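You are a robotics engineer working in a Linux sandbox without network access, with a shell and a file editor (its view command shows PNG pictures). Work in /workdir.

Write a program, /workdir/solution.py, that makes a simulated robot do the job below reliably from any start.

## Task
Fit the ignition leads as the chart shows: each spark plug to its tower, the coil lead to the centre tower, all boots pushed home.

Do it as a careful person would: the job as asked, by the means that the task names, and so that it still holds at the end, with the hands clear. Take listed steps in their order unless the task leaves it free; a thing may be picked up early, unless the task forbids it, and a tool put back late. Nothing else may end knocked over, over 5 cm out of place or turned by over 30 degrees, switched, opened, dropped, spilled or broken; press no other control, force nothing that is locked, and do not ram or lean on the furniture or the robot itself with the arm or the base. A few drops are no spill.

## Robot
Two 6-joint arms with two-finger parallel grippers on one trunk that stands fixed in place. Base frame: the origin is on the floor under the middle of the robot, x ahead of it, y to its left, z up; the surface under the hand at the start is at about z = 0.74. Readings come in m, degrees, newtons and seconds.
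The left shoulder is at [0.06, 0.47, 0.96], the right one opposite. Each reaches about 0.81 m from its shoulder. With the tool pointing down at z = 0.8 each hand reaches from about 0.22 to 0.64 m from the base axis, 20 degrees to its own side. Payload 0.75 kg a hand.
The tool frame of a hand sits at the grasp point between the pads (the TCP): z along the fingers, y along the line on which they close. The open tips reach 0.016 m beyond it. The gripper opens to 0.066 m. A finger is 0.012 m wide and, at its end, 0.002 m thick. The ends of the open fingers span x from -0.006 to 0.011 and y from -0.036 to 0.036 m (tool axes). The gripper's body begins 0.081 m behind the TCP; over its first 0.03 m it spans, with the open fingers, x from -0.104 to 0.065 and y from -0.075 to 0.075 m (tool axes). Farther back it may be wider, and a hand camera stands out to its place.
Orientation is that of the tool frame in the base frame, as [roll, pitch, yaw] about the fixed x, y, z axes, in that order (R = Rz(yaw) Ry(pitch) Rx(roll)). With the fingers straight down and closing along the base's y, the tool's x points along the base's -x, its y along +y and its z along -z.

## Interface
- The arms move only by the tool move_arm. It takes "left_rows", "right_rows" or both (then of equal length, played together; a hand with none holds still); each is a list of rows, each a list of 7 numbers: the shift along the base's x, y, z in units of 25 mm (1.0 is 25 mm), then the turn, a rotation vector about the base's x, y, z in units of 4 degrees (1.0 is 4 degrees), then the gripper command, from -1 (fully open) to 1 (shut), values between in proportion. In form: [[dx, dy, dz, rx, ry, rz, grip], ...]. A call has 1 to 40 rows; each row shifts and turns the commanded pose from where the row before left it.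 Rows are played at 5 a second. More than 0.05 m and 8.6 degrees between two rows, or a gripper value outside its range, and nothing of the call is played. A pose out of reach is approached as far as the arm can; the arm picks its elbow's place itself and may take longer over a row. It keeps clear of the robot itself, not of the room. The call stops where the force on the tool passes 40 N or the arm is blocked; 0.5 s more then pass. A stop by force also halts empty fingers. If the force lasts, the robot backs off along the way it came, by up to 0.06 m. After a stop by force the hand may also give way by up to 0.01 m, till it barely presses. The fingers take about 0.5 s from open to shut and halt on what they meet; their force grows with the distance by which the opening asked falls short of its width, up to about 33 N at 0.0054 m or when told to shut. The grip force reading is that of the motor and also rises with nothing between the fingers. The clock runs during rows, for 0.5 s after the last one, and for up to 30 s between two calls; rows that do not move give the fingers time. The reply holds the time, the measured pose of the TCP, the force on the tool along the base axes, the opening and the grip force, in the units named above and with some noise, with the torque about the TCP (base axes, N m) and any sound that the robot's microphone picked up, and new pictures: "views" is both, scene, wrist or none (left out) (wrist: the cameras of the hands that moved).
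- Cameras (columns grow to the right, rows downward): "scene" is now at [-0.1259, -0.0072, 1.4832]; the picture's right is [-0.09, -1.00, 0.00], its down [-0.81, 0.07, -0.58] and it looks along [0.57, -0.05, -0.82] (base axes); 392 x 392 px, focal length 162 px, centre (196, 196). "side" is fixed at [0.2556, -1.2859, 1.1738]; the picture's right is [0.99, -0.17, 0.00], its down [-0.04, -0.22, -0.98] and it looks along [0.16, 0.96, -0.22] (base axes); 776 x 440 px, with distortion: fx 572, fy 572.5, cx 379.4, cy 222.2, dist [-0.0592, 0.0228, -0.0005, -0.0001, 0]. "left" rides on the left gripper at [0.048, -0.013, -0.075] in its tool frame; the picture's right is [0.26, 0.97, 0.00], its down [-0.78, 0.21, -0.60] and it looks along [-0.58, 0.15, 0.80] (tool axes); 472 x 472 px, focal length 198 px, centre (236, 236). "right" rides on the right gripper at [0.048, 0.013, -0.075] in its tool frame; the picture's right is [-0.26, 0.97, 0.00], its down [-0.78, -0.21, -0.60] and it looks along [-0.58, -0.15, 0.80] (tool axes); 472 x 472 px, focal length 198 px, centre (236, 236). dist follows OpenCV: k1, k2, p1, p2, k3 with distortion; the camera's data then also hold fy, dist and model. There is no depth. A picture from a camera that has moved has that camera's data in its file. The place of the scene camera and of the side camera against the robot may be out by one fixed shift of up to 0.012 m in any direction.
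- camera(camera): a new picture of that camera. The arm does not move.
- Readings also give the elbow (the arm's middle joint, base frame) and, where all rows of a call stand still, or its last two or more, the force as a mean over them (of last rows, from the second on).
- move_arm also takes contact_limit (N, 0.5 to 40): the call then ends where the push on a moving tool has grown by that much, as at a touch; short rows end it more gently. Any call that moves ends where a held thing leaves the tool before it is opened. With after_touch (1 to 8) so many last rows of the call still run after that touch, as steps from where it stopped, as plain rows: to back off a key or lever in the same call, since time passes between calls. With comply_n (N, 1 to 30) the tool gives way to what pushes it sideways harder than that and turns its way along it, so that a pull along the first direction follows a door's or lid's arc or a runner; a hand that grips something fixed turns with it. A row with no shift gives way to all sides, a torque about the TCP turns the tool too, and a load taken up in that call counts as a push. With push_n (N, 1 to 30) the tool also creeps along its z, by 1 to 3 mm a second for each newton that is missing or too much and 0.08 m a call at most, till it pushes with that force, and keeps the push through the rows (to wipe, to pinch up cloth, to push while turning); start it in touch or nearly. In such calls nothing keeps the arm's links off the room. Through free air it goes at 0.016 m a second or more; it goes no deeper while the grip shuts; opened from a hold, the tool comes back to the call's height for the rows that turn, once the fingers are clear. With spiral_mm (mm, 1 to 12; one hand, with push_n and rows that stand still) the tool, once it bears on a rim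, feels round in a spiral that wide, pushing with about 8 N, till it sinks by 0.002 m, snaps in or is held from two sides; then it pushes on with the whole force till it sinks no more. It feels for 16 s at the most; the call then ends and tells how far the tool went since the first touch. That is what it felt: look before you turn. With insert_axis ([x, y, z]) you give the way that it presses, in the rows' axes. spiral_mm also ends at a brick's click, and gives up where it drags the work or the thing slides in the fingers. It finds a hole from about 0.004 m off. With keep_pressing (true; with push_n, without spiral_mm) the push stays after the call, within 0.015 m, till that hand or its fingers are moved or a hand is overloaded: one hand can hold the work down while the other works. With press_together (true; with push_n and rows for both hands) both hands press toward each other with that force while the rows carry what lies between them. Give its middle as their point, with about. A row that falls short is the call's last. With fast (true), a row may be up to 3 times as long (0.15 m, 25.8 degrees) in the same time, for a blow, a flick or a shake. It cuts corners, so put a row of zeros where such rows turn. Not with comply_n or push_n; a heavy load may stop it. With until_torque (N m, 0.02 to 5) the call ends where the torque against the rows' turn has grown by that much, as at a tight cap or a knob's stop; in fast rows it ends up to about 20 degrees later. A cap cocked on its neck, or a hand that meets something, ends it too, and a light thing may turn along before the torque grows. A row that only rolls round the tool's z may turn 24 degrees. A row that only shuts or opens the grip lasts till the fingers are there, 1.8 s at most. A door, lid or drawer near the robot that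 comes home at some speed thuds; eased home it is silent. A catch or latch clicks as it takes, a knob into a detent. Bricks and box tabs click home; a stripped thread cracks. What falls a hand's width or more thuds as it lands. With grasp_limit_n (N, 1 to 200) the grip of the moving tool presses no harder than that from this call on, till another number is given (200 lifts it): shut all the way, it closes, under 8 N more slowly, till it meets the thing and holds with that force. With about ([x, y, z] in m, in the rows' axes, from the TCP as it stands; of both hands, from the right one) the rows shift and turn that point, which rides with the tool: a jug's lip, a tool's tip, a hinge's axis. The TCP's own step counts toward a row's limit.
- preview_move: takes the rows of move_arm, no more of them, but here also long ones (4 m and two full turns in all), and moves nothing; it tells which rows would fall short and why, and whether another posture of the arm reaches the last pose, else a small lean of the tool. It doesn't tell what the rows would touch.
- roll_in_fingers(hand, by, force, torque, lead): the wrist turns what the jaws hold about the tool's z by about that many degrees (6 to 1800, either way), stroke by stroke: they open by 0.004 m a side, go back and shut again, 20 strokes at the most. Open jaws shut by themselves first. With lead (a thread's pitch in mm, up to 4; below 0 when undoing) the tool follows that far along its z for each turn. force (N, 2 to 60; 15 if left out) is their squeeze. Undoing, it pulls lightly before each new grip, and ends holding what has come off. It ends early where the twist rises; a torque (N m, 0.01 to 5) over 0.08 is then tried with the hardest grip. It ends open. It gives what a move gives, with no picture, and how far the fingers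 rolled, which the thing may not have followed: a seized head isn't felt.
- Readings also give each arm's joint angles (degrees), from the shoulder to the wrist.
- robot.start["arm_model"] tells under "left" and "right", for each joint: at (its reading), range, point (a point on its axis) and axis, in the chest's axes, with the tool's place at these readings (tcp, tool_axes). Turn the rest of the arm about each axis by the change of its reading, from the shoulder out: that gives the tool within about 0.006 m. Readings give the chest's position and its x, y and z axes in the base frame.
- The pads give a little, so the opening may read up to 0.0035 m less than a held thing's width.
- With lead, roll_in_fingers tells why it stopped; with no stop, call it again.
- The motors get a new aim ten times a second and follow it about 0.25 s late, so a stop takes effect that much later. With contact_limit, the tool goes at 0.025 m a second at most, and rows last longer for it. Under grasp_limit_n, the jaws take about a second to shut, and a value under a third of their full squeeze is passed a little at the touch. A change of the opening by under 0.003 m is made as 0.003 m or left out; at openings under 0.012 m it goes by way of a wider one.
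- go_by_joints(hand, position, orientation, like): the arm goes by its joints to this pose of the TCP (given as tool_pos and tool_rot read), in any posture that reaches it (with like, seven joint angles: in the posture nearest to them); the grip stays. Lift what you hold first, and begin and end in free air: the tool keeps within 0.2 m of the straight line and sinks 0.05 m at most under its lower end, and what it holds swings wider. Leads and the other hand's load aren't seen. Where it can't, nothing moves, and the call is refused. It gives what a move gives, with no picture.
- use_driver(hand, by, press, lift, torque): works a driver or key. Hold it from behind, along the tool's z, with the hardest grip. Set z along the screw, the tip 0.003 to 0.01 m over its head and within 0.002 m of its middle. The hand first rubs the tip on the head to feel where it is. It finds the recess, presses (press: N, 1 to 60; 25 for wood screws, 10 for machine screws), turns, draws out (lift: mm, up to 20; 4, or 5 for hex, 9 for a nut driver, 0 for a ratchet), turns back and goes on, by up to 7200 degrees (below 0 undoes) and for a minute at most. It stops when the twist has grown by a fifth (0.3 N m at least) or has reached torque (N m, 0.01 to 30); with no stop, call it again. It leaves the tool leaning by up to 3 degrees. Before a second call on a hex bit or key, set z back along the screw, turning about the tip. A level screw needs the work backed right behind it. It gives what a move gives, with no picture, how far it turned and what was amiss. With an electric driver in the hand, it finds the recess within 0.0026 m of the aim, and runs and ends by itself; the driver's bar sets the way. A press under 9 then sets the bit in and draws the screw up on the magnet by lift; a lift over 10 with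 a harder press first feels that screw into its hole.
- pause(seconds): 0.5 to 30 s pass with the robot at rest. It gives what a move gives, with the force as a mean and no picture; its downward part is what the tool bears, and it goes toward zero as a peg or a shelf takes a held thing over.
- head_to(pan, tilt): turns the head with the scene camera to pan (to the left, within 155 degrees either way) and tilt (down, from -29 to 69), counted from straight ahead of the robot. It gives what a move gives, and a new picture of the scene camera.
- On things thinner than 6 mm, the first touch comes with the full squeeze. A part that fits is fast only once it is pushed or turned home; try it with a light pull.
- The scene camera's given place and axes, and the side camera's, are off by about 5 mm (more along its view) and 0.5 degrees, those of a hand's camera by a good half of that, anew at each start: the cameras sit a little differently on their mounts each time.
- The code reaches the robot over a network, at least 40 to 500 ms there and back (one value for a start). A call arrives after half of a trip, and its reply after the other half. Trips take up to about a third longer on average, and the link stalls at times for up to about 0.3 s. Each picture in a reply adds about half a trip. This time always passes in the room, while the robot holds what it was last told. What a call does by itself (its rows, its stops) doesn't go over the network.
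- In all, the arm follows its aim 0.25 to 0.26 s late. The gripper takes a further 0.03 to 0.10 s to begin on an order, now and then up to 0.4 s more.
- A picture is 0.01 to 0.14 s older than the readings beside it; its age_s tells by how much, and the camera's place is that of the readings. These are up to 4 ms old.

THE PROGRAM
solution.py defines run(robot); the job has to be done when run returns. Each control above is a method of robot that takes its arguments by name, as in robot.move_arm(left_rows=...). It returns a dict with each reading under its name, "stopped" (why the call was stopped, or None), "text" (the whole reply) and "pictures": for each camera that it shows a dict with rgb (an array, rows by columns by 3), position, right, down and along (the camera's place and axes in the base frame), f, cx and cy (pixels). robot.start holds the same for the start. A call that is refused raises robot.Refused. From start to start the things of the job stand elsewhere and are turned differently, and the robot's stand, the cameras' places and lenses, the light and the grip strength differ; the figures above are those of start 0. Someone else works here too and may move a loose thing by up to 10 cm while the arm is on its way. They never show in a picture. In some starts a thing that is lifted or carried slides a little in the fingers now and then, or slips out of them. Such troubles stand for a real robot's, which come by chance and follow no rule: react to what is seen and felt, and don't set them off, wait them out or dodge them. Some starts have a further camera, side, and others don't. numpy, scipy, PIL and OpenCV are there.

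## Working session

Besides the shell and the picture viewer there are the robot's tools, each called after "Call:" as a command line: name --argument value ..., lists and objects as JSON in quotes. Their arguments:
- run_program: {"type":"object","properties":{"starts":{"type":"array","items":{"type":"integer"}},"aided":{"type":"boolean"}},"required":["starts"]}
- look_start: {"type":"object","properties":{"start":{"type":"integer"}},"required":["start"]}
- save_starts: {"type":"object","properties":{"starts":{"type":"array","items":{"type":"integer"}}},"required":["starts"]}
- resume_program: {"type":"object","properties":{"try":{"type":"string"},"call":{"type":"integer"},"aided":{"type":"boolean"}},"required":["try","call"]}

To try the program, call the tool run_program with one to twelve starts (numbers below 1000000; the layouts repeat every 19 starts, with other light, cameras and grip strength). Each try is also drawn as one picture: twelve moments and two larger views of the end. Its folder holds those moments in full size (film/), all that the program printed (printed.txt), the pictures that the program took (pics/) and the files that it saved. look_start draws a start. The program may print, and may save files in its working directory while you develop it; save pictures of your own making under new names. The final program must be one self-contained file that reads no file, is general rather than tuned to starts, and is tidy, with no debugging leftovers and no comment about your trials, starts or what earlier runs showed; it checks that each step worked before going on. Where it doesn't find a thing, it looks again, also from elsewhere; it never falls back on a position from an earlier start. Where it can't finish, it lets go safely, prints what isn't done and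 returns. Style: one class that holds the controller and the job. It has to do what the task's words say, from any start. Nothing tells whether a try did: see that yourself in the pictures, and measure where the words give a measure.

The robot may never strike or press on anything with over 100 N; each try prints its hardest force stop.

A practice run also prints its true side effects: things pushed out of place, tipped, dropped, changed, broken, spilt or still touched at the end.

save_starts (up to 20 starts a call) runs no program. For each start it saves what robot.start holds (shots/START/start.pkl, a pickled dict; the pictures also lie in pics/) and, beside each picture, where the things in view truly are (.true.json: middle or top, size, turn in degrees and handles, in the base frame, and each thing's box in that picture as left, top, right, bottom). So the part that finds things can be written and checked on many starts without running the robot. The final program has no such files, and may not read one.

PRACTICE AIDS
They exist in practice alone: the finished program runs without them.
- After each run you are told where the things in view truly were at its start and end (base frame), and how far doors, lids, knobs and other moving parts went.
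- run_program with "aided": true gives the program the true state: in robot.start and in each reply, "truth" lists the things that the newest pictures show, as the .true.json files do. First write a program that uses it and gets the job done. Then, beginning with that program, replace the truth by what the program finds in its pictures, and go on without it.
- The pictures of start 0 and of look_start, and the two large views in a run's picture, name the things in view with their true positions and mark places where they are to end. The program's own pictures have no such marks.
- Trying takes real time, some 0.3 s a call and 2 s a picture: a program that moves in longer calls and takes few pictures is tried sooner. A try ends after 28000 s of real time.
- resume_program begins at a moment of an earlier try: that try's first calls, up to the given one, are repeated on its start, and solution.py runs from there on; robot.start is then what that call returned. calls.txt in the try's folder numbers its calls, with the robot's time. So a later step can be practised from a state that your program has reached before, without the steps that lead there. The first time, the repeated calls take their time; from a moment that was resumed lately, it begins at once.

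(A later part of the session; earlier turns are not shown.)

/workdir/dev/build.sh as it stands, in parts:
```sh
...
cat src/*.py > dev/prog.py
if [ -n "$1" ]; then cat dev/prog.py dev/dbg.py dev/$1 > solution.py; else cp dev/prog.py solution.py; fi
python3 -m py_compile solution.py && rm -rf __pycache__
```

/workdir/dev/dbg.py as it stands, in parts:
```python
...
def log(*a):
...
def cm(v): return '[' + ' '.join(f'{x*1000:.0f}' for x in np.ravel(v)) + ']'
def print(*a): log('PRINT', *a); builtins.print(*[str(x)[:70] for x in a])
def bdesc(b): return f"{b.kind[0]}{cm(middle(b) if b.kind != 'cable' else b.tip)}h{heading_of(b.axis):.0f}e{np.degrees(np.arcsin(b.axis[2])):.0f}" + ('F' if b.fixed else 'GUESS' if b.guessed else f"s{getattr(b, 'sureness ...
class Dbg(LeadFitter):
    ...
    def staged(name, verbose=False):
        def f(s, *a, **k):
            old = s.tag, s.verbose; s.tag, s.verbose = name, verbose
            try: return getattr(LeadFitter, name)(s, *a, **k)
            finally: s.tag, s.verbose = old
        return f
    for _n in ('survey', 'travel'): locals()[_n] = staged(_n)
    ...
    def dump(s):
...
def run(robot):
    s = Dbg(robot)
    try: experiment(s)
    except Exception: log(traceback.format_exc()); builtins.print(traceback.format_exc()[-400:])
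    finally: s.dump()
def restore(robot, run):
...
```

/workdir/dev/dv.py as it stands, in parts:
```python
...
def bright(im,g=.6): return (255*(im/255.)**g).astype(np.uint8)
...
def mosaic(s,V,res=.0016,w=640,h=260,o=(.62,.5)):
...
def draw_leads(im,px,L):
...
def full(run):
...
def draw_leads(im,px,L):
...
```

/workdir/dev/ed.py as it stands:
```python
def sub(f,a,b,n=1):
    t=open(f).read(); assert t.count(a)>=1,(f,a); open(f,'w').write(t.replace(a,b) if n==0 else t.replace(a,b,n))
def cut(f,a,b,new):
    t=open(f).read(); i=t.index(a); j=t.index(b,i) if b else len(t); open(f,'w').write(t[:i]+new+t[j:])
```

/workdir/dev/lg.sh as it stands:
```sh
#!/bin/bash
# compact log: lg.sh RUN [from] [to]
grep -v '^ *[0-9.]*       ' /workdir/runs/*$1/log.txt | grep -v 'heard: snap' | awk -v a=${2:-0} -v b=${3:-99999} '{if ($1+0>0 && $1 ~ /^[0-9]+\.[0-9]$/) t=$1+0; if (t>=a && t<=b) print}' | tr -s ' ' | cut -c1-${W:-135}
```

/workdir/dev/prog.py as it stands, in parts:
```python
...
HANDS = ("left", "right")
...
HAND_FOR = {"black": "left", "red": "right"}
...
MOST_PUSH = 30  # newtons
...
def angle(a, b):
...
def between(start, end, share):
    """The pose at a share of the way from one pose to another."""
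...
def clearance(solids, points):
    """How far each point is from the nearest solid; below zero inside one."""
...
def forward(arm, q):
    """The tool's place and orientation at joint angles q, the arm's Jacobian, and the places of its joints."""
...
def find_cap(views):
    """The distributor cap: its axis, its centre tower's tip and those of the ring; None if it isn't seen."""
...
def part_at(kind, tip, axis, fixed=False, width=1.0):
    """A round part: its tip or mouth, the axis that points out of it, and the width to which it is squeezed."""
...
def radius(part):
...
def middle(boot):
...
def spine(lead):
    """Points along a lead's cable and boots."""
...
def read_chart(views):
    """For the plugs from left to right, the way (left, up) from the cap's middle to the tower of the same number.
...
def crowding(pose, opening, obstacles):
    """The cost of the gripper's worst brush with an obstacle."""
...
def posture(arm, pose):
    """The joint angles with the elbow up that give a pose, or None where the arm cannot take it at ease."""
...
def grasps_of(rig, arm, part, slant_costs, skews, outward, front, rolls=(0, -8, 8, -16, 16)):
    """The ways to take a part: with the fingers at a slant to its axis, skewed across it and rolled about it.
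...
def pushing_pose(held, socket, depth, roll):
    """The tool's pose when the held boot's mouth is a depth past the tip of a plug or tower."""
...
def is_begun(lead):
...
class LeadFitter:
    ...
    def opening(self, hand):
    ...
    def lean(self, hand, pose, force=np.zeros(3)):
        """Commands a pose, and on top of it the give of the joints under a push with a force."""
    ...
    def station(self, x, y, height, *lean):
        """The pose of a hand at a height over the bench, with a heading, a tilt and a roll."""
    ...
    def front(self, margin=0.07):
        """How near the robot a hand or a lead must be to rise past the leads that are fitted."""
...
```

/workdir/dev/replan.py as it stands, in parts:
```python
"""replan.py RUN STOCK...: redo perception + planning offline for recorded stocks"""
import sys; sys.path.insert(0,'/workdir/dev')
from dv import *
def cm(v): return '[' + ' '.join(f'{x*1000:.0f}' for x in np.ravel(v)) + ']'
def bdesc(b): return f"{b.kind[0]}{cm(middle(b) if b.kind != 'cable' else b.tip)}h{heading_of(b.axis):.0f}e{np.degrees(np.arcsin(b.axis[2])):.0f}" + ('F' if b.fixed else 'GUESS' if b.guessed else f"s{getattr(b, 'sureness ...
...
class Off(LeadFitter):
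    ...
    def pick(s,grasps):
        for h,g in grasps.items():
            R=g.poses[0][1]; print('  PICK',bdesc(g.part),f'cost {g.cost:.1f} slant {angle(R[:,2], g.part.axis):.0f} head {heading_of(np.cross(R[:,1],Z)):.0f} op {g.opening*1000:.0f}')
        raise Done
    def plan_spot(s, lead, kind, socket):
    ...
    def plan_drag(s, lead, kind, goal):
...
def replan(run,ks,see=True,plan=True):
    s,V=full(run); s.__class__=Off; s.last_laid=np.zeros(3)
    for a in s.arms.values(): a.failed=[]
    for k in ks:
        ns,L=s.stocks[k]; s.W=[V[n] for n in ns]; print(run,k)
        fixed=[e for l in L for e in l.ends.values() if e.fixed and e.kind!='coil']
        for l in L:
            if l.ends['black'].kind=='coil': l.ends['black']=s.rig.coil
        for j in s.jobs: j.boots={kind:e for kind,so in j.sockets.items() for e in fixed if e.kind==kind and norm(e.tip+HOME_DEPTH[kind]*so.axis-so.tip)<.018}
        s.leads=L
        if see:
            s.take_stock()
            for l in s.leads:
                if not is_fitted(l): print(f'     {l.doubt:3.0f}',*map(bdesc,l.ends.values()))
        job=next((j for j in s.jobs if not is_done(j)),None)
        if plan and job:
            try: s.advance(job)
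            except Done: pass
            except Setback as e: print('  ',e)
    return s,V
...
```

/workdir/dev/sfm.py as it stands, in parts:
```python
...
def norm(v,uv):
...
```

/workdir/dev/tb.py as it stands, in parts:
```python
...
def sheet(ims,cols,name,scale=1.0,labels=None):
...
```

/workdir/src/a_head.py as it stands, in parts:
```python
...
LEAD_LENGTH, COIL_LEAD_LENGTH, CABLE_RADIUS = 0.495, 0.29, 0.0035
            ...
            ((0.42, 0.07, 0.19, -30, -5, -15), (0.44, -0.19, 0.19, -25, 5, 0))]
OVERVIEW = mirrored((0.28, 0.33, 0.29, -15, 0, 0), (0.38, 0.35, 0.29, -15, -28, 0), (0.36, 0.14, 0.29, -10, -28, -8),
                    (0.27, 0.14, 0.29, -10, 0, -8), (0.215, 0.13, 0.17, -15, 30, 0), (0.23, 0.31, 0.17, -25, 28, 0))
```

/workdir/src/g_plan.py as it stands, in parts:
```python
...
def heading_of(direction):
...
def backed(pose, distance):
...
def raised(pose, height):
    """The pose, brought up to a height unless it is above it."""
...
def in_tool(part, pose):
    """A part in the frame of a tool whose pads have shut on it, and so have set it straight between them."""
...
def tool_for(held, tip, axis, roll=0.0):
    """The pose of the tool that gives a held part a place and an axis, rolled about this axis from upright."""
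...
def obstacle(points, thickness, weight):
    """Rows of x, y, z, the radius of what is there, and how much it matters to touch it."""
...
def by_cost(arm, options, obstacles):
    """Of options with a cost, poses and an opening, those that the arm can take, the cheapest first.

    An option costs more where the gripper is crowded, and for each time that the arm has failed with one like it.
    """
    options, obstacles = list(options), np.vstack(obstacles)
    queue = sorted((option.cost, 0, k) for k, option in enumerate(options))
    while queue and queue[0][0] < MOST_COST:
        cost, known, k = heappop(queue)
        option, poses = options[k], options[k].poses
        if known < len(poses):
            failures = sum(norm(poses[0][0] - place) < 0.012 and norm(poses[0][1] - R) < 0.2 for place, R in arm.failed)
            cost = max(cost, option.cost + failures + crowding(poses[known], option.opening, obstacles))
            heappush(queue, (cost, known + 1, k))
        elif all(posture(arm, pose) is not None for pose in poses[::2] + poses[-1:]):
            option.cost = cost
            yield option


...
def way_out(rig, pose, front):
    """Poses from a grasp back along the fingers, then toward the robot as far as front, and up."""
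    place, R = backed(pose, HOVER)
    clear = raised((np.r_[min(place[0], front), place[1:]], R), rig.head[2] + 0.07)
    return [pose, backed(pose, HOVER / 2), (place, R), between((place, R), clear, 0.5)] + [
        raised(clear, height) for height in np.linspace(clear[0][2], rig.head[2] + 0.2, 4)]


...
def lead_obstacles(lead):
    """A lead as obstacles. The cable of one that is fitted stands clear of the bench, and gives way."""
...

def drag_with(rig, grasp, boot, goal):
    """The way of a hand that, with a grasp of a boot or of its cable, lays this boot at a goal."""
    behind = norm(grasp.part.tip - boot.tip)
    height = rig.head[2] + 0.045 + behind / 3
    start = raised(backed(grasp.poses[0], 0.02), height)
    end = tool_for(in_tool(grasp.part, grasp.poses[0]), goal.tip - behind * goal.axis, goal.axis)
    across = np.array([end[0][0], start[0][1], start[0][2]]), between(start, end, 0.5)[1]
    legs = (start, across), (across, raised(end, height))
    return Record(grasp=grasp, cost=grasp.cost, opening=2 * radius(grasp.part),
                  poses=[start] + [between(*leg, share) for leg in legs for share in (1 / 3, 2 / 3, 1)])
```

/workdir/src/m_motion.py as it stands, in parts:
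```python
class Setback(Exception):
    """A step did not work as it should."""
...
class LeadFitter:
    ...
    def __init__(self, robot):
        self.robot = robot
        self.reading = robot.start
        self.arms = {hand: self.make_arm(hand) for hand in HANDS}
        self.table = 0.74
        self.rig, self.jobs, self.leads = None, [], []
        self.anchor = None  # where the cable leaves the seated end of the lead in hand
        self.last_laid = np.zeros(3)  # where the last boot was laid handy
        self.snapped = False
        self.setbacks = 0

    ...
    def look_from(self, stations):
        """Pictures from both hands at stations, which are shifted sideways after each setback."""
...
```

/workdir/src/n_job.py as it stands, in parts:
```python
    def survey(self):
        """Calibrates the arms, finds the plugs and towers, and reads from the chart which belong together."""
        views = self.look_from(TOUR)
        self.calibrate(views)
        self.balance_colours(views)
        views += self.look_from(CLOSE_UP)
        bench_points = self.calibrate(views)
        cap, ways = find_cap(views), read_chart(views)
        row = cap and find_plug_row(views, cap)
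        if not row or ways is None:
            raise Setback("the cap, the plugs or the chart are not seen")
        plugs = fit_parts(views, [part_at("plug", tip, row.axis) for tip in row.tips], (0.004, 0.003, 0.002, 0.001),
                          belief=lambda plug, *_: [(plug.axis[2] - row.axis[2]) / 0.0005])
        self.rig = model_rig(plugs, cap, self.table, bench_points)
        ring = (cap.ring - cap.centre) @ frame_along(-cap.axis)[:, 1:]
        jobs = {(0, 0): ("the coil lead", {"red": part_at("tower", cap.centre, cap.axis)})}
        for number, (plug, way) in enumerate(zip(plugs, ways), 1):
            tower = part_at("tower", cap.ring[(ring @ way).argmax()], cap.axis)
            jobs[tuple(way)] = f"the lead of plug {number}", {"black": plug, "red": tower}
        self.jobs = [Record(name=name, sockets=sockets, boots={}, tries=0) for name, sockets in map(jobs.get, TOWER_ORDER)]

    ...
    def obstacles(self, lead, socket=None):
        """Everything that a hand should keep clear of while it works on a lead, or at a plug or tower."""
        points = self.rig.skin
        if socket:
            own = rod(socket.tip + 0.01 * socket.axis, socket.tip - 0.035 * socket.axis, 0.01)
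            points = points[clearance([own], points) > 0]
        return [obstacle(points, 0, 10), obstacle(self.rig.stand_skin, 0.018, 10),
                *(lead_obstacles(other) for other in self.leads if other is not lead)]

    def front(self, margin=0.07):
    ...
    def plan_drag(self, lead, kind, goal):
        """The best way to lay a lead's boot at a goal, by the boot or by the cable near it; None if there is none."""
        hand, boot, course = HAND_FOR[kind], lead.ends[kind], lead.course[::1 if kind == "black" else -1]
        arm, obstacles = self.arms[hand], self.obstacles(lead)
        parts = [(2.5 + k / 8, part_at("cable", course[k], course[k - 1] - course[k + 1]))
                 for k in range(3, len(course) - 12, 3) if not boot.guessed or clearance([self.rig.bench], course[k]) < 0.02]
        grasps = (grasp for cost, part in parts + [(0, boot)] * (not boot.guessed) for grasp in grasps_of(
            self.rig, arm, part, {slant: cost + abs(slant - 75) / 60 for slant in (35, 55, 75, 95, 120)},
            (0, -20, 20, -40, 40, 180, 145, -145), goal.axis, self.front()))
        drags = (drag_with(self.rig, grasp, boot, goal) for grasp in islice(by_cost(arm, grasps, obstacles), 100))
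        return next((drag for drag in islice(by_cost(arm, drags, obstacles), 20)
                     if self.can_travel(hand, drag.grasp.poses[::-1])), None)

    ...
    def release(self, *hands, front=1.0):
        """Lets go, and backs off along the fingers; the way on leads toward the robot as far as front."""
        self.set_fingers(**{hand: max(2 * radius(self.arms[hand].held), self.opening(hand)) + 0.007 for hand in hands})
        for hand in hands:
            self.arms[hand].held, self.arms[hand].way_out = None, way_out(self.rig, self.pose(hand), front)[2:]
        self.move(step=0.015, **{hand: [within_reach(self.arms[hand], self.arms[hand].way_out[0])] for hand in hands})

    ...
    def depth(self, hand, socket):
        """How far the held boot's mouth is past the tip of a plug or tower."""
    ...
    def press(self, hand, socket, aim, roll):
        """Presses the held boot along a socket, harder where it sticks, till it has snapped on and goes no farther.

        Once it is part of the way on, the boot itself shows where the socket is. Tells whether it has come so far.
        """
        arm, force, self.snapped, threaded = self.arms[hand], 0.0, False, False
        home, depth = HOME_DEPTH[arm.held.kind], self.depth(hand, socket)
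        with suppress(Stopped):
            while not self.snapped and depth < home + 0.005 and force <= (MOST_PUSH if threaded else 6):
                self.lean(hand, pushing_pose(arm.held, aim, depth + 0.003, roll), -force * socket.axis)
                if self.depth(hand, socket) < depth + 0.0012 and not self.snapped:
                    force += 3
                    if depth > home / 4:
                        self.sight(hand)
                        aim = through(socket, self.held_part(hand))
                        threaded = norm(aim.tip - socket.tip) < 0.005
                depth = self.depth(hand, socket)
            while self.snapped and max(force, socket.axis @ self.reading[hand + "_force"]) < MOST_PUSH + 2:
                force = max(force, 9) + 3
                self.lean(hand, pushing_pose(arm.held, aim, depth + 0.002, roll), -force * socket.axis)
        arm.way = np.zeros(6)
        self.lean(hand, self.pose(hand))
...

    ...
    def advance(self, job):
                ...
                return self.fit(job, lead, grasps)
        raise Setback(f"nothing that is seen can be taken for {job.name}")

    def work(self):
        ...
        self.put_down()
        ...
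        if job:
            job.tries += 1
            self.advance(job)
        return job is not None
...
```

View /workdir/v/a.png

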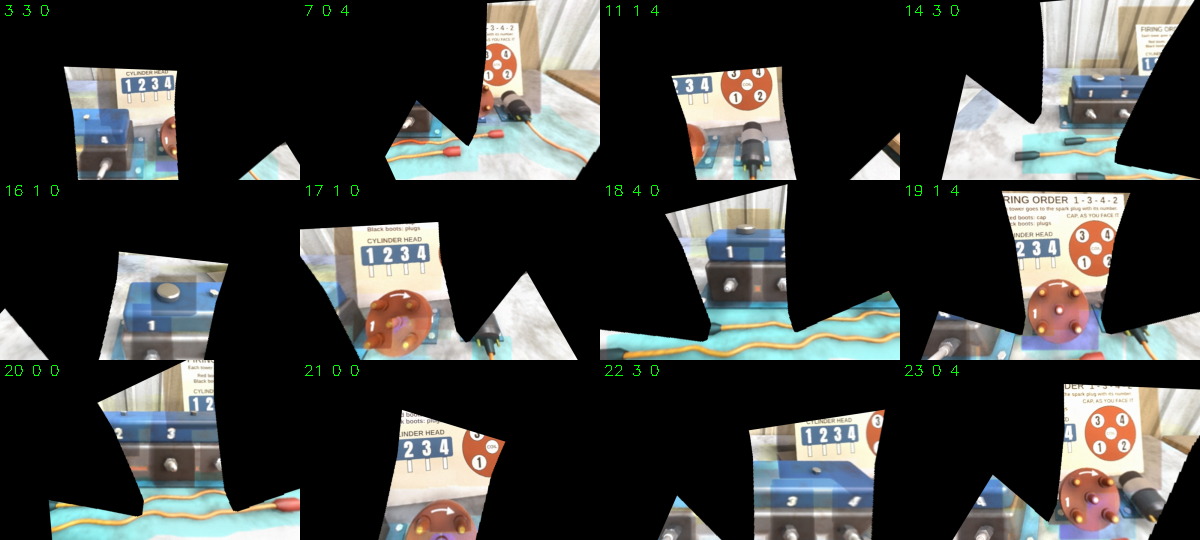

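```bash
cd /workdir && cat > dev/t.py <<'EOF'
import sys; sys.path.insert(0,'/workdir/dev')
from replan import *
s,V=replan('019_start49',[1],False,False)
lead=[l for l in s.leads if l.ends['red'].tip[0]>.46 and not is_begun(l)][0]; kind='red'; job=s.jobs[1]
goal=s.plan_spot(lead,kind,job.sockets[kind]).boot
hand, boot, course = HAND_FOR[kind], lead.ends[kind], lead.course[::-1]
arm, obstacles = s.arms[hand], s.obstacles(lead)
parts = [(2.5 + k / 8, part_at("cable", course[k], course[k - 1] - course[k + 1])) for k in range(3, len(course) - 12, 3)]
for cost,part in [(0,boot)]+parts:
    G=list(grasps_of(s.rig, arm, part, {slant: cost + abs(slant - 75) / 60 for slant in (35, 55, 75, 95, 120)},(0, -20, 20, -40, 40, 180, 145, -145), goal.axis, s.front()))
    O=np.vstack(obstacles)
    C=[(g.cost+max(crowding(p,g.opening,O) for p in g.poses), g) for g in G]; C.sort(key=lambda c:c[0])
    ok=[(c,g) for c,g in C[:60] if all(posture(arm,p) is not None for p in g.poses)]
    print(bdesc(part),len(G),f'{C[0][0]:.1f}' if C else None,ok and (f'{ok[0][0]:.1f}',np.round([crowding(p,ok[0][1].opening,O) for p in ok[0][1].poses],1)))
im,px=mosaic(s,s.W); draw_leads(im,px,s.leads); sheet([cv2.resize(im,None,fx=1.5,fy=1.5)],1,'a')
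EOF
python3 dev/t.py;  W=120 dev/lg.sh 017_start11 | grep 'PICK\|DRAG' | head
```

```text
019_start49 1
   spot [361 -110 750] 1.0+1.9 5s
r[466 -107 748]h-79e0s0.95 199 10.5 ('16.3', array([13.8,  1.3,  1.2,  0.1, 10.5,  0. ,  0. ,  0. ]))
c[455 -53 747]h-78e8s0.00 152 6.5 ('6.5', array([1.3, 1.2, 1.3, 1.3, 0. , 0. , 0. , 0. ]))
c[449 -24 743]h-80e4s0.00 31 20.0 ('41.2', array([36.1, 25.8,  1.3,  1.3,  0. ,  0. ,  0. ,  0. ]))
c[445 6 742]h-78e1s0.00 12 40.8 ('40.8', array([33.6, 27.3,  1.3,  1.3,  0. ,  0. ,  0. ,  0. ]))
c[437 34 742]h-75e2s0.00 8 11.7 []
c[431 63 741]h-88e-0s0.00 0 None []
c[431 93 741]h-87e0s0.00 6 20.0 []
c[430 123 741]h-78e-4s0.00 1 97.5 []
c[418 150 741]h-64e4s0.00 5 21.4 []
c[410 174 740]h-80e-0s0.00 0 None []
c[408 204 742]h-86e-6s0.00 9 54.5 []
c[403 233 743]h-70e0s0.00 30 7.6 []
c[392 260 742]h-76e6s0.00 7 8.5 []
 74.3 PICK left b[387 244 753]h71e-1s0.87 cost 0.8 slant 55 head 72 roll -16 front 0.364
 74.3 PICK right r[313 -295 749]h-93e-2s0.93 cost 0.2 slant 50 head -93 roll 0 front 0.315
 230.4 DRAG r[466 -108 749]h-78e-2s0.95 -> [383 -111 749]
 230.4 PICK right r[466 -108 749]h-78e-2s0.95 cost 6.0 slant 93 head 67 roll -15 front 0.295
 295.4 DRAG r[465 -111 749]h-96e-2s0.79 -> [383 -118 749]
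 295.4 PICK right r[465 -111 749]h-96e-2s0.79 cost 3.5 slant 105 head 84 roll -16 front 0.289
 362.8 PICK left b[367 420 746]h101e0s0.93 cost 0.8 slant 60 head 101 roll 0 front 0.289
 362.8 PICK right r[382 -119 749]h-95e-2s0.95 cost 2.0 slant 65 head -95 roll 0 front 0.289
 527.2 PICK left b[276 328 747]h120e-2s0.92 cost 0.3 slant 65 head 120 roll 0 front 0.252
 527.2 PICK right r[453 -186 749]h-75e1s0.85 cost 2.7 slant 75 head -75 roll 8 front 0.252
```

View /workdir/v/a.png

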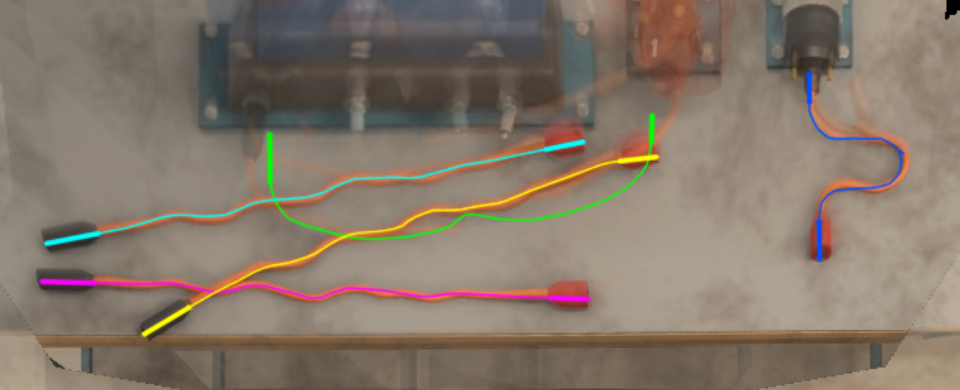

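```bash
cd /workdir && cat > dev/t.py <<'EOF'
import sys; sys.path.insert(0,'/workdir/dev')
from replan import *
s,V=replan('019_start49',[0],False,False)
lead=[l for l in s.leads if l.ends['red'].tip[0]>.46 and not is_begun(l)][0]; kind='red'; job=s.jobs[0]
goal=s.plan_spot(lead,kind,job.sockets[kind]).boot
s.plan_drag(lead,kind,goal)
s,V=full('018_start34')
for k in (2,3,4,5):
    L=[l for l in s.stocks[k][1] if not is_begun(l)]
    print(k,[cm(middle(l.ends['black'])[:2]) for l in L])
    for a,b in combinations(range(len(L)),2):
        gaps = spine(L[a])[:, None] - spine(L[b]); near=norm(gaps[..., :2], axis=-1) < 0.008
        if near.any(): print('   ',a,b,[(int(spine(L[a])[i,1]*100),round(gaps[i,j,2]*1000)) for i,j in zip(*np.nonzero(near))][:14])
EOF
python3 dev/t.py
```

```text
019_start49 0
   spot [361 -140 750] 1.3+0.8 5s
   DRAG? 6.8 6.8 c[456 -52 748]h-77e2s0.00 1s
2 ['[387 362]', '[381 242]', '[313 332]', '[355 268]']
    0 1 [(13, -3), (12, -1), (11, 0), (10, 1), (9, 1), (8, 0), (7, 1), (7, 2), (6, 3), (6, 2), (6, 3), (6, 1), (5, 1), (5, -1)]
3 ['[387 362]', '[381 243]', '[313 332]', '[355 268]']
    0 1 [(12, 2), (11, 2), (10, 3), (9, 3), (8, 2), (8, 1), (8, -1), (7, -2), (6, -2), (5, -1), (4, -1), (3, 0), (2, 0), (1, 1)]
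4 ['[387 361]', '[381 246]', '[313 332]', '[355 267]']
    0 1 [(1, -9), (0, -9), (0, -11), (-2, -10), (-3, -7), (-3, -7), (-4, -5), (-5, -1), (-6, 1), (-7, 3), (-8, 6), (-9, 8), (-9, 8)]
5 ['[387 362]', '[384 247]', '[313 332]', '[355 268]']
    0 1 [(20, -4), (19, -4), (18, -4), (18, -3), (17, -2), (17, -2), (16, -1), (16, 0), (15, 0), (15, 2), (14, 2), (14, 3), (13, 2), (13, 2)]
```

```bash
cd /workdir && python3 - <<'EOF'
import sys; sys.path.insert(0,'dev')
from ed import *
cut('src/g_plan.py','def drag_with(','','''def drags_with(rig, grasp, boot, goal):
    """The ways of a hand to lay a boot at a goal, with a grasp of it or its cable: rising at once, or as it goes."""
    behind = norm(grasp.part.tip - boot.tip)
    height, start = rig.head[2] + 0.045 + behind / 3, backed(grasp.poses[0], 0.015)
    end = raised(tool_for(in_tool(grasp.part, grasp.poses[0]), goal.tip - behind * goal.axis, goal.axis), height)
    across = np.array([end[0][0], start[0][1], max(start[0][2], height)]), between(start, end, 0.5)[1]
    for cost, first in (0, raised(start, height)), (0.5, between(start, across, 0.25)):
        legs = (start, first), (first, across), (across, end)
        yield Record(grasp=grasp, cost=grasp.cost + cost, opening=2 * radius(grasp.part),
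                     poses=[between(*leg, share) for leg in legs for share in (1 / 3, 2 / 3, 1)])
''')
sub('src/n_job.py','''        drags = (drag_with(self.rig, grasp, boot, goal) for grasp in islice(by_cost(arm, grasps, obstacles), 100))
''','''        drags = (drag for grasp in islice(by_cost(arm, grasps, obstacles), 100)
                 for drag in drags_with(self.rig, grasp, boot, goal))
''')
EOF
dev/build.sh x4.py; cat > dev/t.py <<'EOF'
import sys; sys.path.insert(0,'/workdir/dev')
from replan import *
for k in (1,4):
    s,V=replan('019_start49',[k],False,False)
    lead=[l for l in s.leads if l.ends['red'].tip[0]>.46 and not is_begun(l)][0]; kind='red'; job=s.jobs[1]
    goal=s.plan_spot(lead,kind,job.sockets[kind]).boot
    hand, boot, course = HAND_FOR[kind], lead.ends[kind], lead.course[::-1]
    arm, obstacles = s.arms[hand], s.obstacles(lead); O=np.vstack(obstacles)
    parts = [(2.5 + k / 8, part_at("cable", course[k], course[k - 1] - course[k + 1])) for k in range(3, 12, 1)]
    G=[g for cost,part in [(0,boot)]+parts for g in grasps_of(s.rig, arm, part, {slant: cost + abs(slant - 75) / 60 for slant in (35, 55, 75, 95, 120)},(0, -20, 20, -40, 40, 180, 145, -145), goal.axis, s.front())]
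    for g in islice(by_cost(arm,G,obstacles),4):
        R=g.poses[0][1]; print(bdesc(g.part),f'cost {g.cost:.1f} slant {angle(R[:,2], g.part.axis):.0f} head {heading_of(np.cross(R[:,1],Z)):.0f}',[np.round([crowding(p,d.opening,O) for p in d.poses]).astype(int).tolist() for d in drags_with(s.rig,g,boot,goal)])
EOF
python3 dev/t.py
```

```text
019_start49 1
   spot [361 -110 750] 1.0+1.9 5s
c[455 -53 747]h-78e8s0.00 cost 6.5 slant 84 head -37 [[18, 23, 25, 1, 1, 1, 1, 1, 1], [17, 2, 1, 1, 1, 1, 1, 1, 1]]
c[453 -43 745]h-78e8s0.00 cost 7.2 slant 81 head -56 [[1, 1, 1, 1, 1, 1, 1, 1, 1], [1, 1, 1, 1, 1, 1, 1, 1, 1]]
c[453 -43 745]h-78e8s0.00 cost 8.1 slant 88 head -37 [[3, 3, 4, 1, 1, 1, 1, 1, 1], [1, 1, 1, 1, 1, 1, 1, 1, 1]]
c[455 -53 747]h-78e8s0.00 cost 8.3 slant 90 head 138 [[21, 21, 26, 1, 1, 1, 1, 1, 1], [24, 8, 1, 1, 1, 1, 1, 1, 1]]
019_start49 4
   spot [361 -110 750] 1.0+6.6 6s
c[446 -14 746]h-79e5s0.00 cost 6.5 slant 95 head -77 [[1, 1, 0, 1, 1, 1, 1, 1, 1], [1, 1, 1, 1, 1, 1, 1, 1, 1]]
c[446 -14 746]h-79e5s0.00 cost 6.8 slant 105 head 103 [[1, 1, 0, 1, 1, 1, 1, 1, 1], [1, 1, 1, 1, 1, 1, 1, 1, 1]]
c[453 -43 748]h-77e2s0.00 cost 7.2 slant 90 head 139 [[18, 17, 16, 1, 1, 1, 1, 1, 1], [10, 1, 1, 1, 1, 1, 1, 1, 1]]
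c[445 -4 745]h-82e7s0.00 cost 7.2 slant 105 head 100 [[1, 0, 0, 1, 1, 1, 1, 1, 1], [1, 1, 1, 1, 1, 1, 1, 1, 1]]
```

```bash
cd /workdir && python3 - <<'EOF'
import sys; sys.path.insert(0,'dev')
from ed import *
sub('src/g_plan.py','(place, R), between((place, R), clear, 0.5)] + [','(place, R), ((place + clear[0]) / 2, R)] + [')
sub('src/n_job.py','''        parts = [(2.5 + k / 8, part_at("cable", course[k], course[k - 1] - course[k + 1]))
                 for k in range(3, len(course) - 12, 3) if not boot.guessed or clearance([self.rig.bench], course[k]) < 0.02]
''','''        heights = clearance([self.rig.bench], course)
        course = course + np.outer(np.maximum(CABLE_RADIUS - heights, 0), Z)
        parts = [(2.5 + k / 8, part_at("cable", course[k], course[k - 1] - course[k + 1]))
                 for k in range(3, len(course) - 12) if (k < 15 or k % 3 == 0) and (heights[k] < 0.02 or not boot.guessed)]
''')
sub('src/n_job.py','''        return [obstacle(points, 0, 10), obstacle(self.rig.stand_skin, 0.018, 10),
                *(lead_obstacles(other) for other in self.leads if other is not lead)]
''','''        others = [lead_obstacles(other) for other in self.leads if other is not lead]
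        return np.vstack([obstacle(points, 0, 10), obstacle(self.rig.stand_skin, 0.018, 10), *others]) * [1, 1, 1, 1, self.care]
''')
sub('src/g_plan.py','    options, obstacles = list(options), np.vstack(obstacles)\n','    options = list(options)\n')
sub('src/n_job.py','''        raise Setback(f"nothing that is seen''','''        self.care = max(self.care / 2, 0.25)
        raise Setback(f"nothing that is seen''')
sub('src/n_job.py','''            job.tries += 1
''','''            job.tries, self.care = job.tries + 1, self.care if job.tries else 1.0
''')
sub('src/m_motion.py','        self.snapped = False\n','        self.care = 1.0  # how much a brush with an obstacle counts; less where there is no other way\n        self.snapped = False\n')
sub('src/n_job.py','cap, ways = find_cap(views), read_chart(views)','cap, ways = find_cap(views), read_chart(views + self.look_from(CHART_VIEWS))')
sub('src/a_head.py','OVERVIEW = mirrored','''CHART_VIEWS = [((0.40, 0.10, 0.22, -40, 12, 0), (0.44, -0.30, 0.20, -12, 14, 0)),
               ((0.42, 0.12, 0.22, -25, 15, 0), (0.45, -0.27, 0.20, 0, 14, 0)),
               ((0.40, 0.16, 0.22, -15, 20, 0), (0.44, -0.14, 0.20, 5, 14, 0))]
OVERVIEW = mirrored''')
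sub('dev/replan.py','s.last_laid=np.zeros(3)','s.last_laid=np.zeros(3); s.care=1.0')
EOF
dev/build.sh x4.py; python3 dev/replan.py 019_start49:1,4:n; for r in 52 54; do grep -B7 -A3 'passed its limit' runs/019_start$r/log.txt | grep -v PRINT | tr -s ' ' | cut -c1-150 | head -26; done
```

```text
019_start49 1
   plan b[365 429 745]h101e0s0.95 1.3
   plan r[466 -107 748]h-79e0s0.95 None
   spot [361 -110 750] 1.0+1.9 5s
   DRAG? 7.2 8.6 c[453 -43 745]h-78e8s0.00 2s
  PICK c[453 -43 745]h-78e8s0.00 cost 7.2 slant 81 head -56 op 25
019_start49 4
   plan b[365 429 745]h101e1s0.94 2.1
   plan r[466 -107 748]h-79e-0s0.95 None
   spot [361 -110 750] 1.0+1.5 7s
   DRAG? 6.5 7.8 c[446 -14 746]h-79e5s0.00 3s
  PICK c[446 -14 746]h-79e5s0.00 cost 6.5 slant 95 head -77 op 20
 176.9 lean 21N mouth [18.7 0.7 0.0] F [-22. 2. 6.] op 0.0189
 177.8 lean 24N mouth [19.5 0.6 0.1] F [-22. 2. 4.] op 0.0189
 178.6 lean 27N mouth [21.5 0.4 0.4] F [-21. 4. 8.] op 0.0189
 179.5 lean 30N mouth [22.1 0.4 0.5] F [-27. 3. 2.] op 0.0189
 180.3 lean 33N mouth [23.2 0.2 0.1] F [-25. 6. 10.] op 0.0189
 181.2 lean 0N mouth [22.7 0.3 -0.4] F [ 4. 5. 12.] op 0.0189
 181.2 PRESS right from -7 to 22.7 on True snapped True 14:6 17:9 !
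 184.2 [reply] stopped in row 4 (right hand): the force on the tool passed its limit at 40 N (the readings are from after the stop); the commanded pos
 186.6 [reply] stopped in row 4 (right hand): the force on the tool passed its limit at 40 N (the readings are from after the stop); the commanded pos
 207.1 STOCK 1 cpu 10s views 56 - 67
 1 b[298 304 748]h91e-0s0.94 r[306 -238 750]h-89e-2s0.95
 1 b[357 266 766]h95e3s0.77 r[410 -272 749]h-88e-1s0.95
 832.1 lean 15N mouth [27.4 -0.4 0.0] F [-24. 12. -1.] op 0.017
 833.0 [reply] None ['heard: snap']
 833.0 lean 15N mouth [30.6 -0.2 -0.0] F [-25. 12. -3.] op 0.017
 833.9 lean 18N mouth [31.6 -0.3 -0.3] F [-29. 14. -1.] op 0.017
 834.8 lean 21N mouth [31.8 -0.2 -0.4] F [-31. 11. 1.] op 0.017
 835.6 lean 24N mouth [32.0 -0.1 -0.5] F [-27. 2. 6.] op 0.017
 836.5 lean 27N mouth [32.1 -0.1 -0.4] F [-30. 5. 6.] op 0.017
 837.7 [reply] stopped in row 1 (left hand): the force on the tool passed its limit at 40 N (the readings are from after the stop); the commanded pose
 837.7 lean 30N mouth [31.7 -0.8 -0.5] F [ 0. -3. 7.] op 0.017
 838.6 lean 0N mouth [31.6 -0.7 -0.6] F [ 1. -5. 6.] op 0.017
 838.6 PRESS left from -7 to 31.6 on True snapped True 20:6 25:9 25:12 27:15 !
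```

```bash
cd /workdir && awk '$1>150 && $1<208' runs/019_start52/log.txt | grep -v 'lean' | tr -s ' ' | cut -c1-140 | tail -14; grep -n 'move_arm' runs/019_start52/calls.txt | awk -F'[ ,:]+' '{print}' | sed -n 1,1p | cut -c1-200; cat > dev/t.py <<'EOF'
import sys; sys.path.insert(0,'/workdir/dev')
from dv import *
s,V=full('019_start52')
for m in s.data['moves']:
    if 178<m[0]<195 and m[1]=='right':
        p,R=forward(s.arms['right'],m[3]+s.arms['right'].errors[:6])[:2]; print(m[0],m[2],p,R[:,2].round(2),m[5],m[7])
W=[v for v in list.__iter__(V) if 165<v.t<190]
print([(v.n,v.t,v.hand,v.tag) for v in W])
sheet([bright(v.rgb) for v in W[-3:]],3,'a')
EOF
python3 dev/t.py
```

```text
 160.9 push_home r at [470 -189 880] err [-0.5 1.0 0.8] [ 0.1 -0. 0.1] F [-7. -4. 0.] op 0.0189
 166.8 sight r [-3.4 13.3] slant 70 moved [0.7 -2.2] f0.67 
 169.7 sight r [-3.0 14.1] slant 73 moved [-0.1 -0.5] f0.69 
 172.4 sight r [-2.2 14.4] slant 72 moved [-0.7 0.8] f0.48 
 173.4 [reply] None ['heard: snap']
 181.2 PRESS right from -7 to 22.7 on True snapped True 14:6 17:9 !
 184.2 [reply] stopped in row 4 (right hand): the force on the tool passed its limit at 40 N (the readings are from after the stop); the com
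 186.6 [reply] stopped in row 4 (right hand): the force on the tool passed its limit at 40 N (the readings are from after the stop); the com
 207.1 STOCK 1 cpu 10s views 56 - 67
 207.1 plan b[357 266 766]h95e3s0.77 2.1
 207.1 plan r[410 -272 749]h-88e-1s0.95 1.0
 207.1 FIT the lead of plug 2
 207.1 PICK left b[357 266 766]h95e3s0.77 cost 2.1 slant 61 head 83 roll 1 front 0.289
 207.1 PICK right r[410 -272 749]h-88e-1s0.95 cost 1.0 slant 70 head -88 roll 0 front 0.289
1:1 1.2 s move_arm
190.3 travel [ 0.2799 -0.3341  1.039 ] [ 0. -0. -1.] [3.5, 1.8, 2.8] 0.0278
192.4 take_stock [ 0.2788 -0.3472  1.0309] [-0. -0. -1.] [3.3, 2.7, 2.4] 0.0659
[(49, 166.8, 'left', 'sight'), (50, 166.8, 'right', 'sight'), (51, 169.7, 'left', 'sight'), (52, 169.7, 'right', 'sight'), (53, 172.4, 'left', 'sight'), (54, 172.4, 'right', 'sight'), (55, 185.1, 'right', 'pushed')]
```

View /workdir/v/a.png

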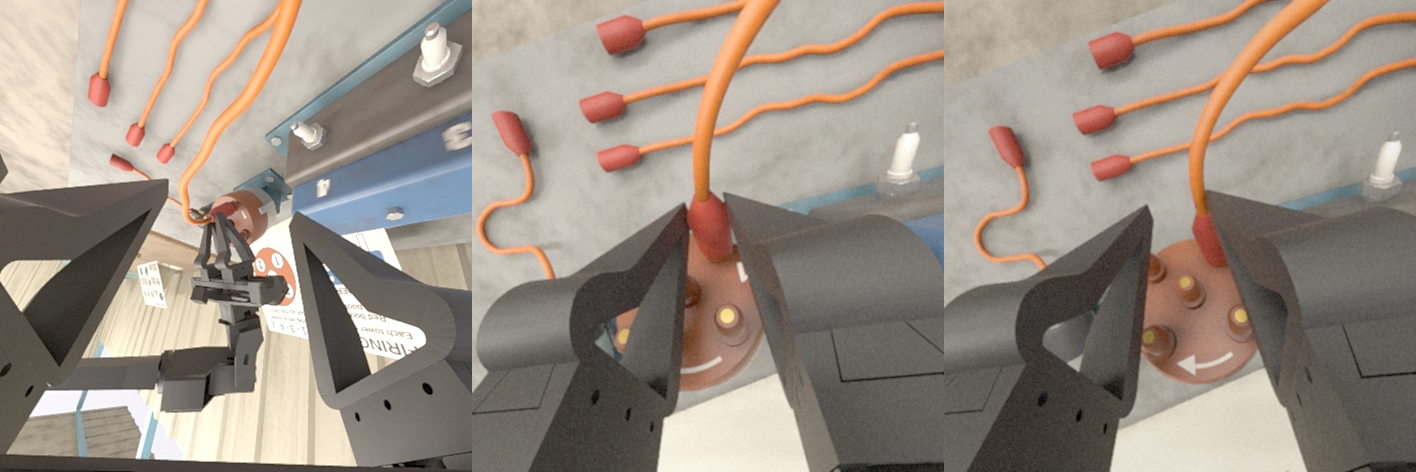

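```bash
cd /workdir && python3 - <<'EOF'
import sys; sys.path.insert(0,'dev')
from ed import *
cut('src/n_job.py','            while self.snapped and max(force','        arm.way = np.zeros(6)','''            while (self.snapped and max(force, norm(self.reading[hand + "_force"]) - 2) < MOST_PUSH
                   and self.depth(hand, socket) < depth + 0.004):
                force = max(force, 9) + 3
                self.lean(hand, pushing_pose(arm.held, aim, depth + 0.002, roll), -force * socket.axis)
''')
sub('src/n_job.py','self.opening(hand)) + 0.007 for hand','self.opening(hand)) + 0.005 for hand')
EOF
cat > dev/t.py <<'EOF'
# after-snap statistics: snap depth, then depth by force
import glob,re,numpy as np
for kind,hand in (('black','left'),('red','right')):
    rows=[]
    for f in sorted(glob.glob('runs/01[89]*/log.txt')):
        L=open(f).read().split('\n')
        for i,l in enumerate(L):
            if 'heard: snap' in l:
                seq=[]
                for m in L[i+1:i+16]:
                    g=re.search(r'lean (\d+)N mouth \[(\S+) .*F \[(.*)\] op',m)
                    if 'PRESS' in m: h=m.split()[2]; break
                    if g and g[1]!='0': seq.append((int(g[1]),float(g[2]),np.linalg.norm([float(x) for x in g[3].split()])))
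                if h==hand and seq: rows.append(seq)
    print(kind,len(rows))
    for F in (12,15,18,21,24,27,30):
        d=[next(x[1] for x in r if x[0]==F)-r[0][1] for r in rows if any(x[0]==F for x in r[1:]) and r[0][0]<F]; n=[x[2] for r in rows for x in r if x[0]==F]
        if d: print(' ',F,len(d),np.percentile(d,[10,50,90]).round(1),np.percentile(n,[10,50,90]).round())
EOF
python3 dev/t.py
```

```text
black 71
  12 1 [1.9 1.9 1.9] [24. 26. 28.]
  15 8 [0.4 0.8 1.7] [23. 25. 30.]
  18 27 [0.6 1.4 2. ] [23. 28. 32.]
  21 49 [0.7 1.5 2.1] [24. 30. 34.]
  24 51 [0.7 1.9 2.4] [25. 30. 35.]
  27 40 [0.7 2.1 3. ] [26. 31. 35.]
  30 26 [0.5 2.4 3.2] [27. 31. 35.]
red 89
  12 19 [0.  0.4 1.2] [15. 19. 26.]
  15 46 [0.1 0.5 1.2] [17. 22. 27.]
  18 68 [0.2 0.7 1.4] [20. 24. 29.]
  21 85 [0.2 0.8 1.5] [23. 27. 31.]
  24 87 [0.3 0.9 1.6] [26. 29. 33.]
  27 76 [0.4 1.1 1.8] [28. 31. 34.]
  30 59 [0.4 1.3 1.9] [29. 32. 35.]
```

```bash
cd /workdir && python3 - <<'EOF'
import sys; sys.path.insert(0,'dev')
from ed import *
cut('src/n_job.py','            while (self.snapped and max(force','        arm.way = np.zeros(6)','''            while (self.snapped and max(force, socket.axis @ self.reading[hand + "_force"]) < MOST_PUSH + 2
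                   and self.depth(hand, socket) < depth + 0.005):
                force = max(force, 9) + 3
                self.lean(hand, pushing_pose(arm.held, aim, depth + 0.002, roll), -force * socket.axis)
''')
EOF
grep -B11 'PRESS left' runs/018_start20/log.txt | tail -12 | tr -s ' ' | cut -c1-110; grep -B9 'PRESS right' runs/019_start52/log.txt | tail -10 | tr -s ' ' | cut -c1-110
```

```text
 765.2 lean 9N mouth [23.2 -0.4 0.3] F [-22. 13. 0.] op 0.0167
 766.0 sight l [4.6 7.0] slant 75 moved [-0.6 -1.5] f0.75 
 766.8 lean 12N mouth [23.2 0.0 0.8] F [-23. 12. 0.] op 0.0167
 767.6 sight l [4.8 6.5] slant 76 moved [-0.3 -1.0] f0.70 
 768.5 lean 15N mouth [23.5 0.5 1.4] F [-26. 10. -0.] op 0.0167
 769.3 sight l [5.0 6.0] slant 76 moved [-0.3 -0.2] f0.71 
 770.2 lean 18N mouth [24.2 0.8 1.2] F [-24. 2. 3.] op 0.0167
 771.0 sight l [5.1 5.7] slant 75 moved [-0.2 -0.2] f0.73 
 771.9 [reply] None ['heard: snap']
 771.9 lean 21N mouth [27.9 0.9 1.3] F [-32. 10. 1.] op 0.0167
 772.9 lean 0N mouth [28.1 0.4 1.9] F [ 3. -2. 6.] op 0.0167
 772.9 PRESS left from -6 to 28.1 on True snapped True 13:6 23:9 23:12 24:15 24:18 28:21 !
 701.5 lean 21N mouth [15.8 -0.5 0.3] F [-26. 1. 3.] op 0.0192
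 702.3 sight r [-0.6 8.8] slant 63 moved [-0.1 -0.3] f0.30 
 703.3 lean 24N mouth [16.7 -0.7 0.8] F [-33. -2. -4.] op 0.0192
 704.2 sight r [-1.0 9.1] slant 63 moved [0.5 0.5] f0.27 
 705.2 [reply] None ['heard: snap']
 705.2 lean 27N mouth [18.2 -0.7 0.4] F [-29. 1. 9.] op 0.0192
 706.1 lean 30N mouth [19.3 -1.0 0.6] F [-27. 1. 11.] op 0.0194
 706.9 lean 33N mouth [20.2 -1.0 0.8] F [-30. 2. 6.] op 0.0192
 707.8 lean 0N mouth [20.2 -1.0 0.4] F [-6. -1. 0.] op 0.0192
 707.8 PRESS right from -7 to 20.2 on True snapped True 12:6 13:9 15:12 15:15 16:18 16:21 17:24 18:27 !
```

```bash
cd /workdir && python3 - <<'EOF'
import sys; sys.path.insert(0,'dev')
from ed import *
cut('src/n_job.py','            while (self.snapped and max(force','        arm.way = np.zeros(6)','''            while self.snapped:
                force = max(force, 9) + 3
                self.lean(hand, pushing_pose(arm.held, aim, depth + 0.002, roll), -force * socket.axis)
                felt = socket.axis @ self.reading[hand + "_force"]
                if max(force, felt) > MOST_PUSH + 1 or self.depth(hand, socket) > depth + 0.005:
                    break
''')
sub('dev/dbg.py','    finally: s.dump()','''    finally:
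        import resource; log('maxrss', resource.getrusage(resource.RUSAGE_SELF).ru_maxrss >> 10); s.dump()''')
sub('dev/dbg.py',"def print(*a): log('PRINT', *a); builtins.print(*[str(x)[:70] for x in a])","""_last = None
def print(*a):
    global _last
    log('PRINT', *a)
    if a != _last: builtins.print(*[str(x)[:70] for x in a])
    _last = a""")
EOF
dev/build.sh x4.py; python3 dev/names.py; cat > dev/t.py <<'EOF'
import sys; sys.path.insert(0,'/workdir/dev')
from dv import *
for run in ('019_start49','019_start47','018_start20','019_start41'):
    s,V=full(run)
    print([[posture(s.arms[h],s.station(*st)) is not None for h,st in zip(HANDS,p)] for p in CHART_VIEWS])
EOF
python3 dev/t.py; cp -r src src_019
```

```text
undefined set()
unused ['__init__']
no attr []
long [434, 437, 438, 645, 1274, 1351, 1376, 1390, 1443, 1532, 1547, 1576, 1675, 1719]
[[True, True], [True, True], [True, True]]
[[True, True], [True, True], [True, True]]
[[True, True], [True, True], [True, True]]
[[True, True], [True, True], [True, True]]
```

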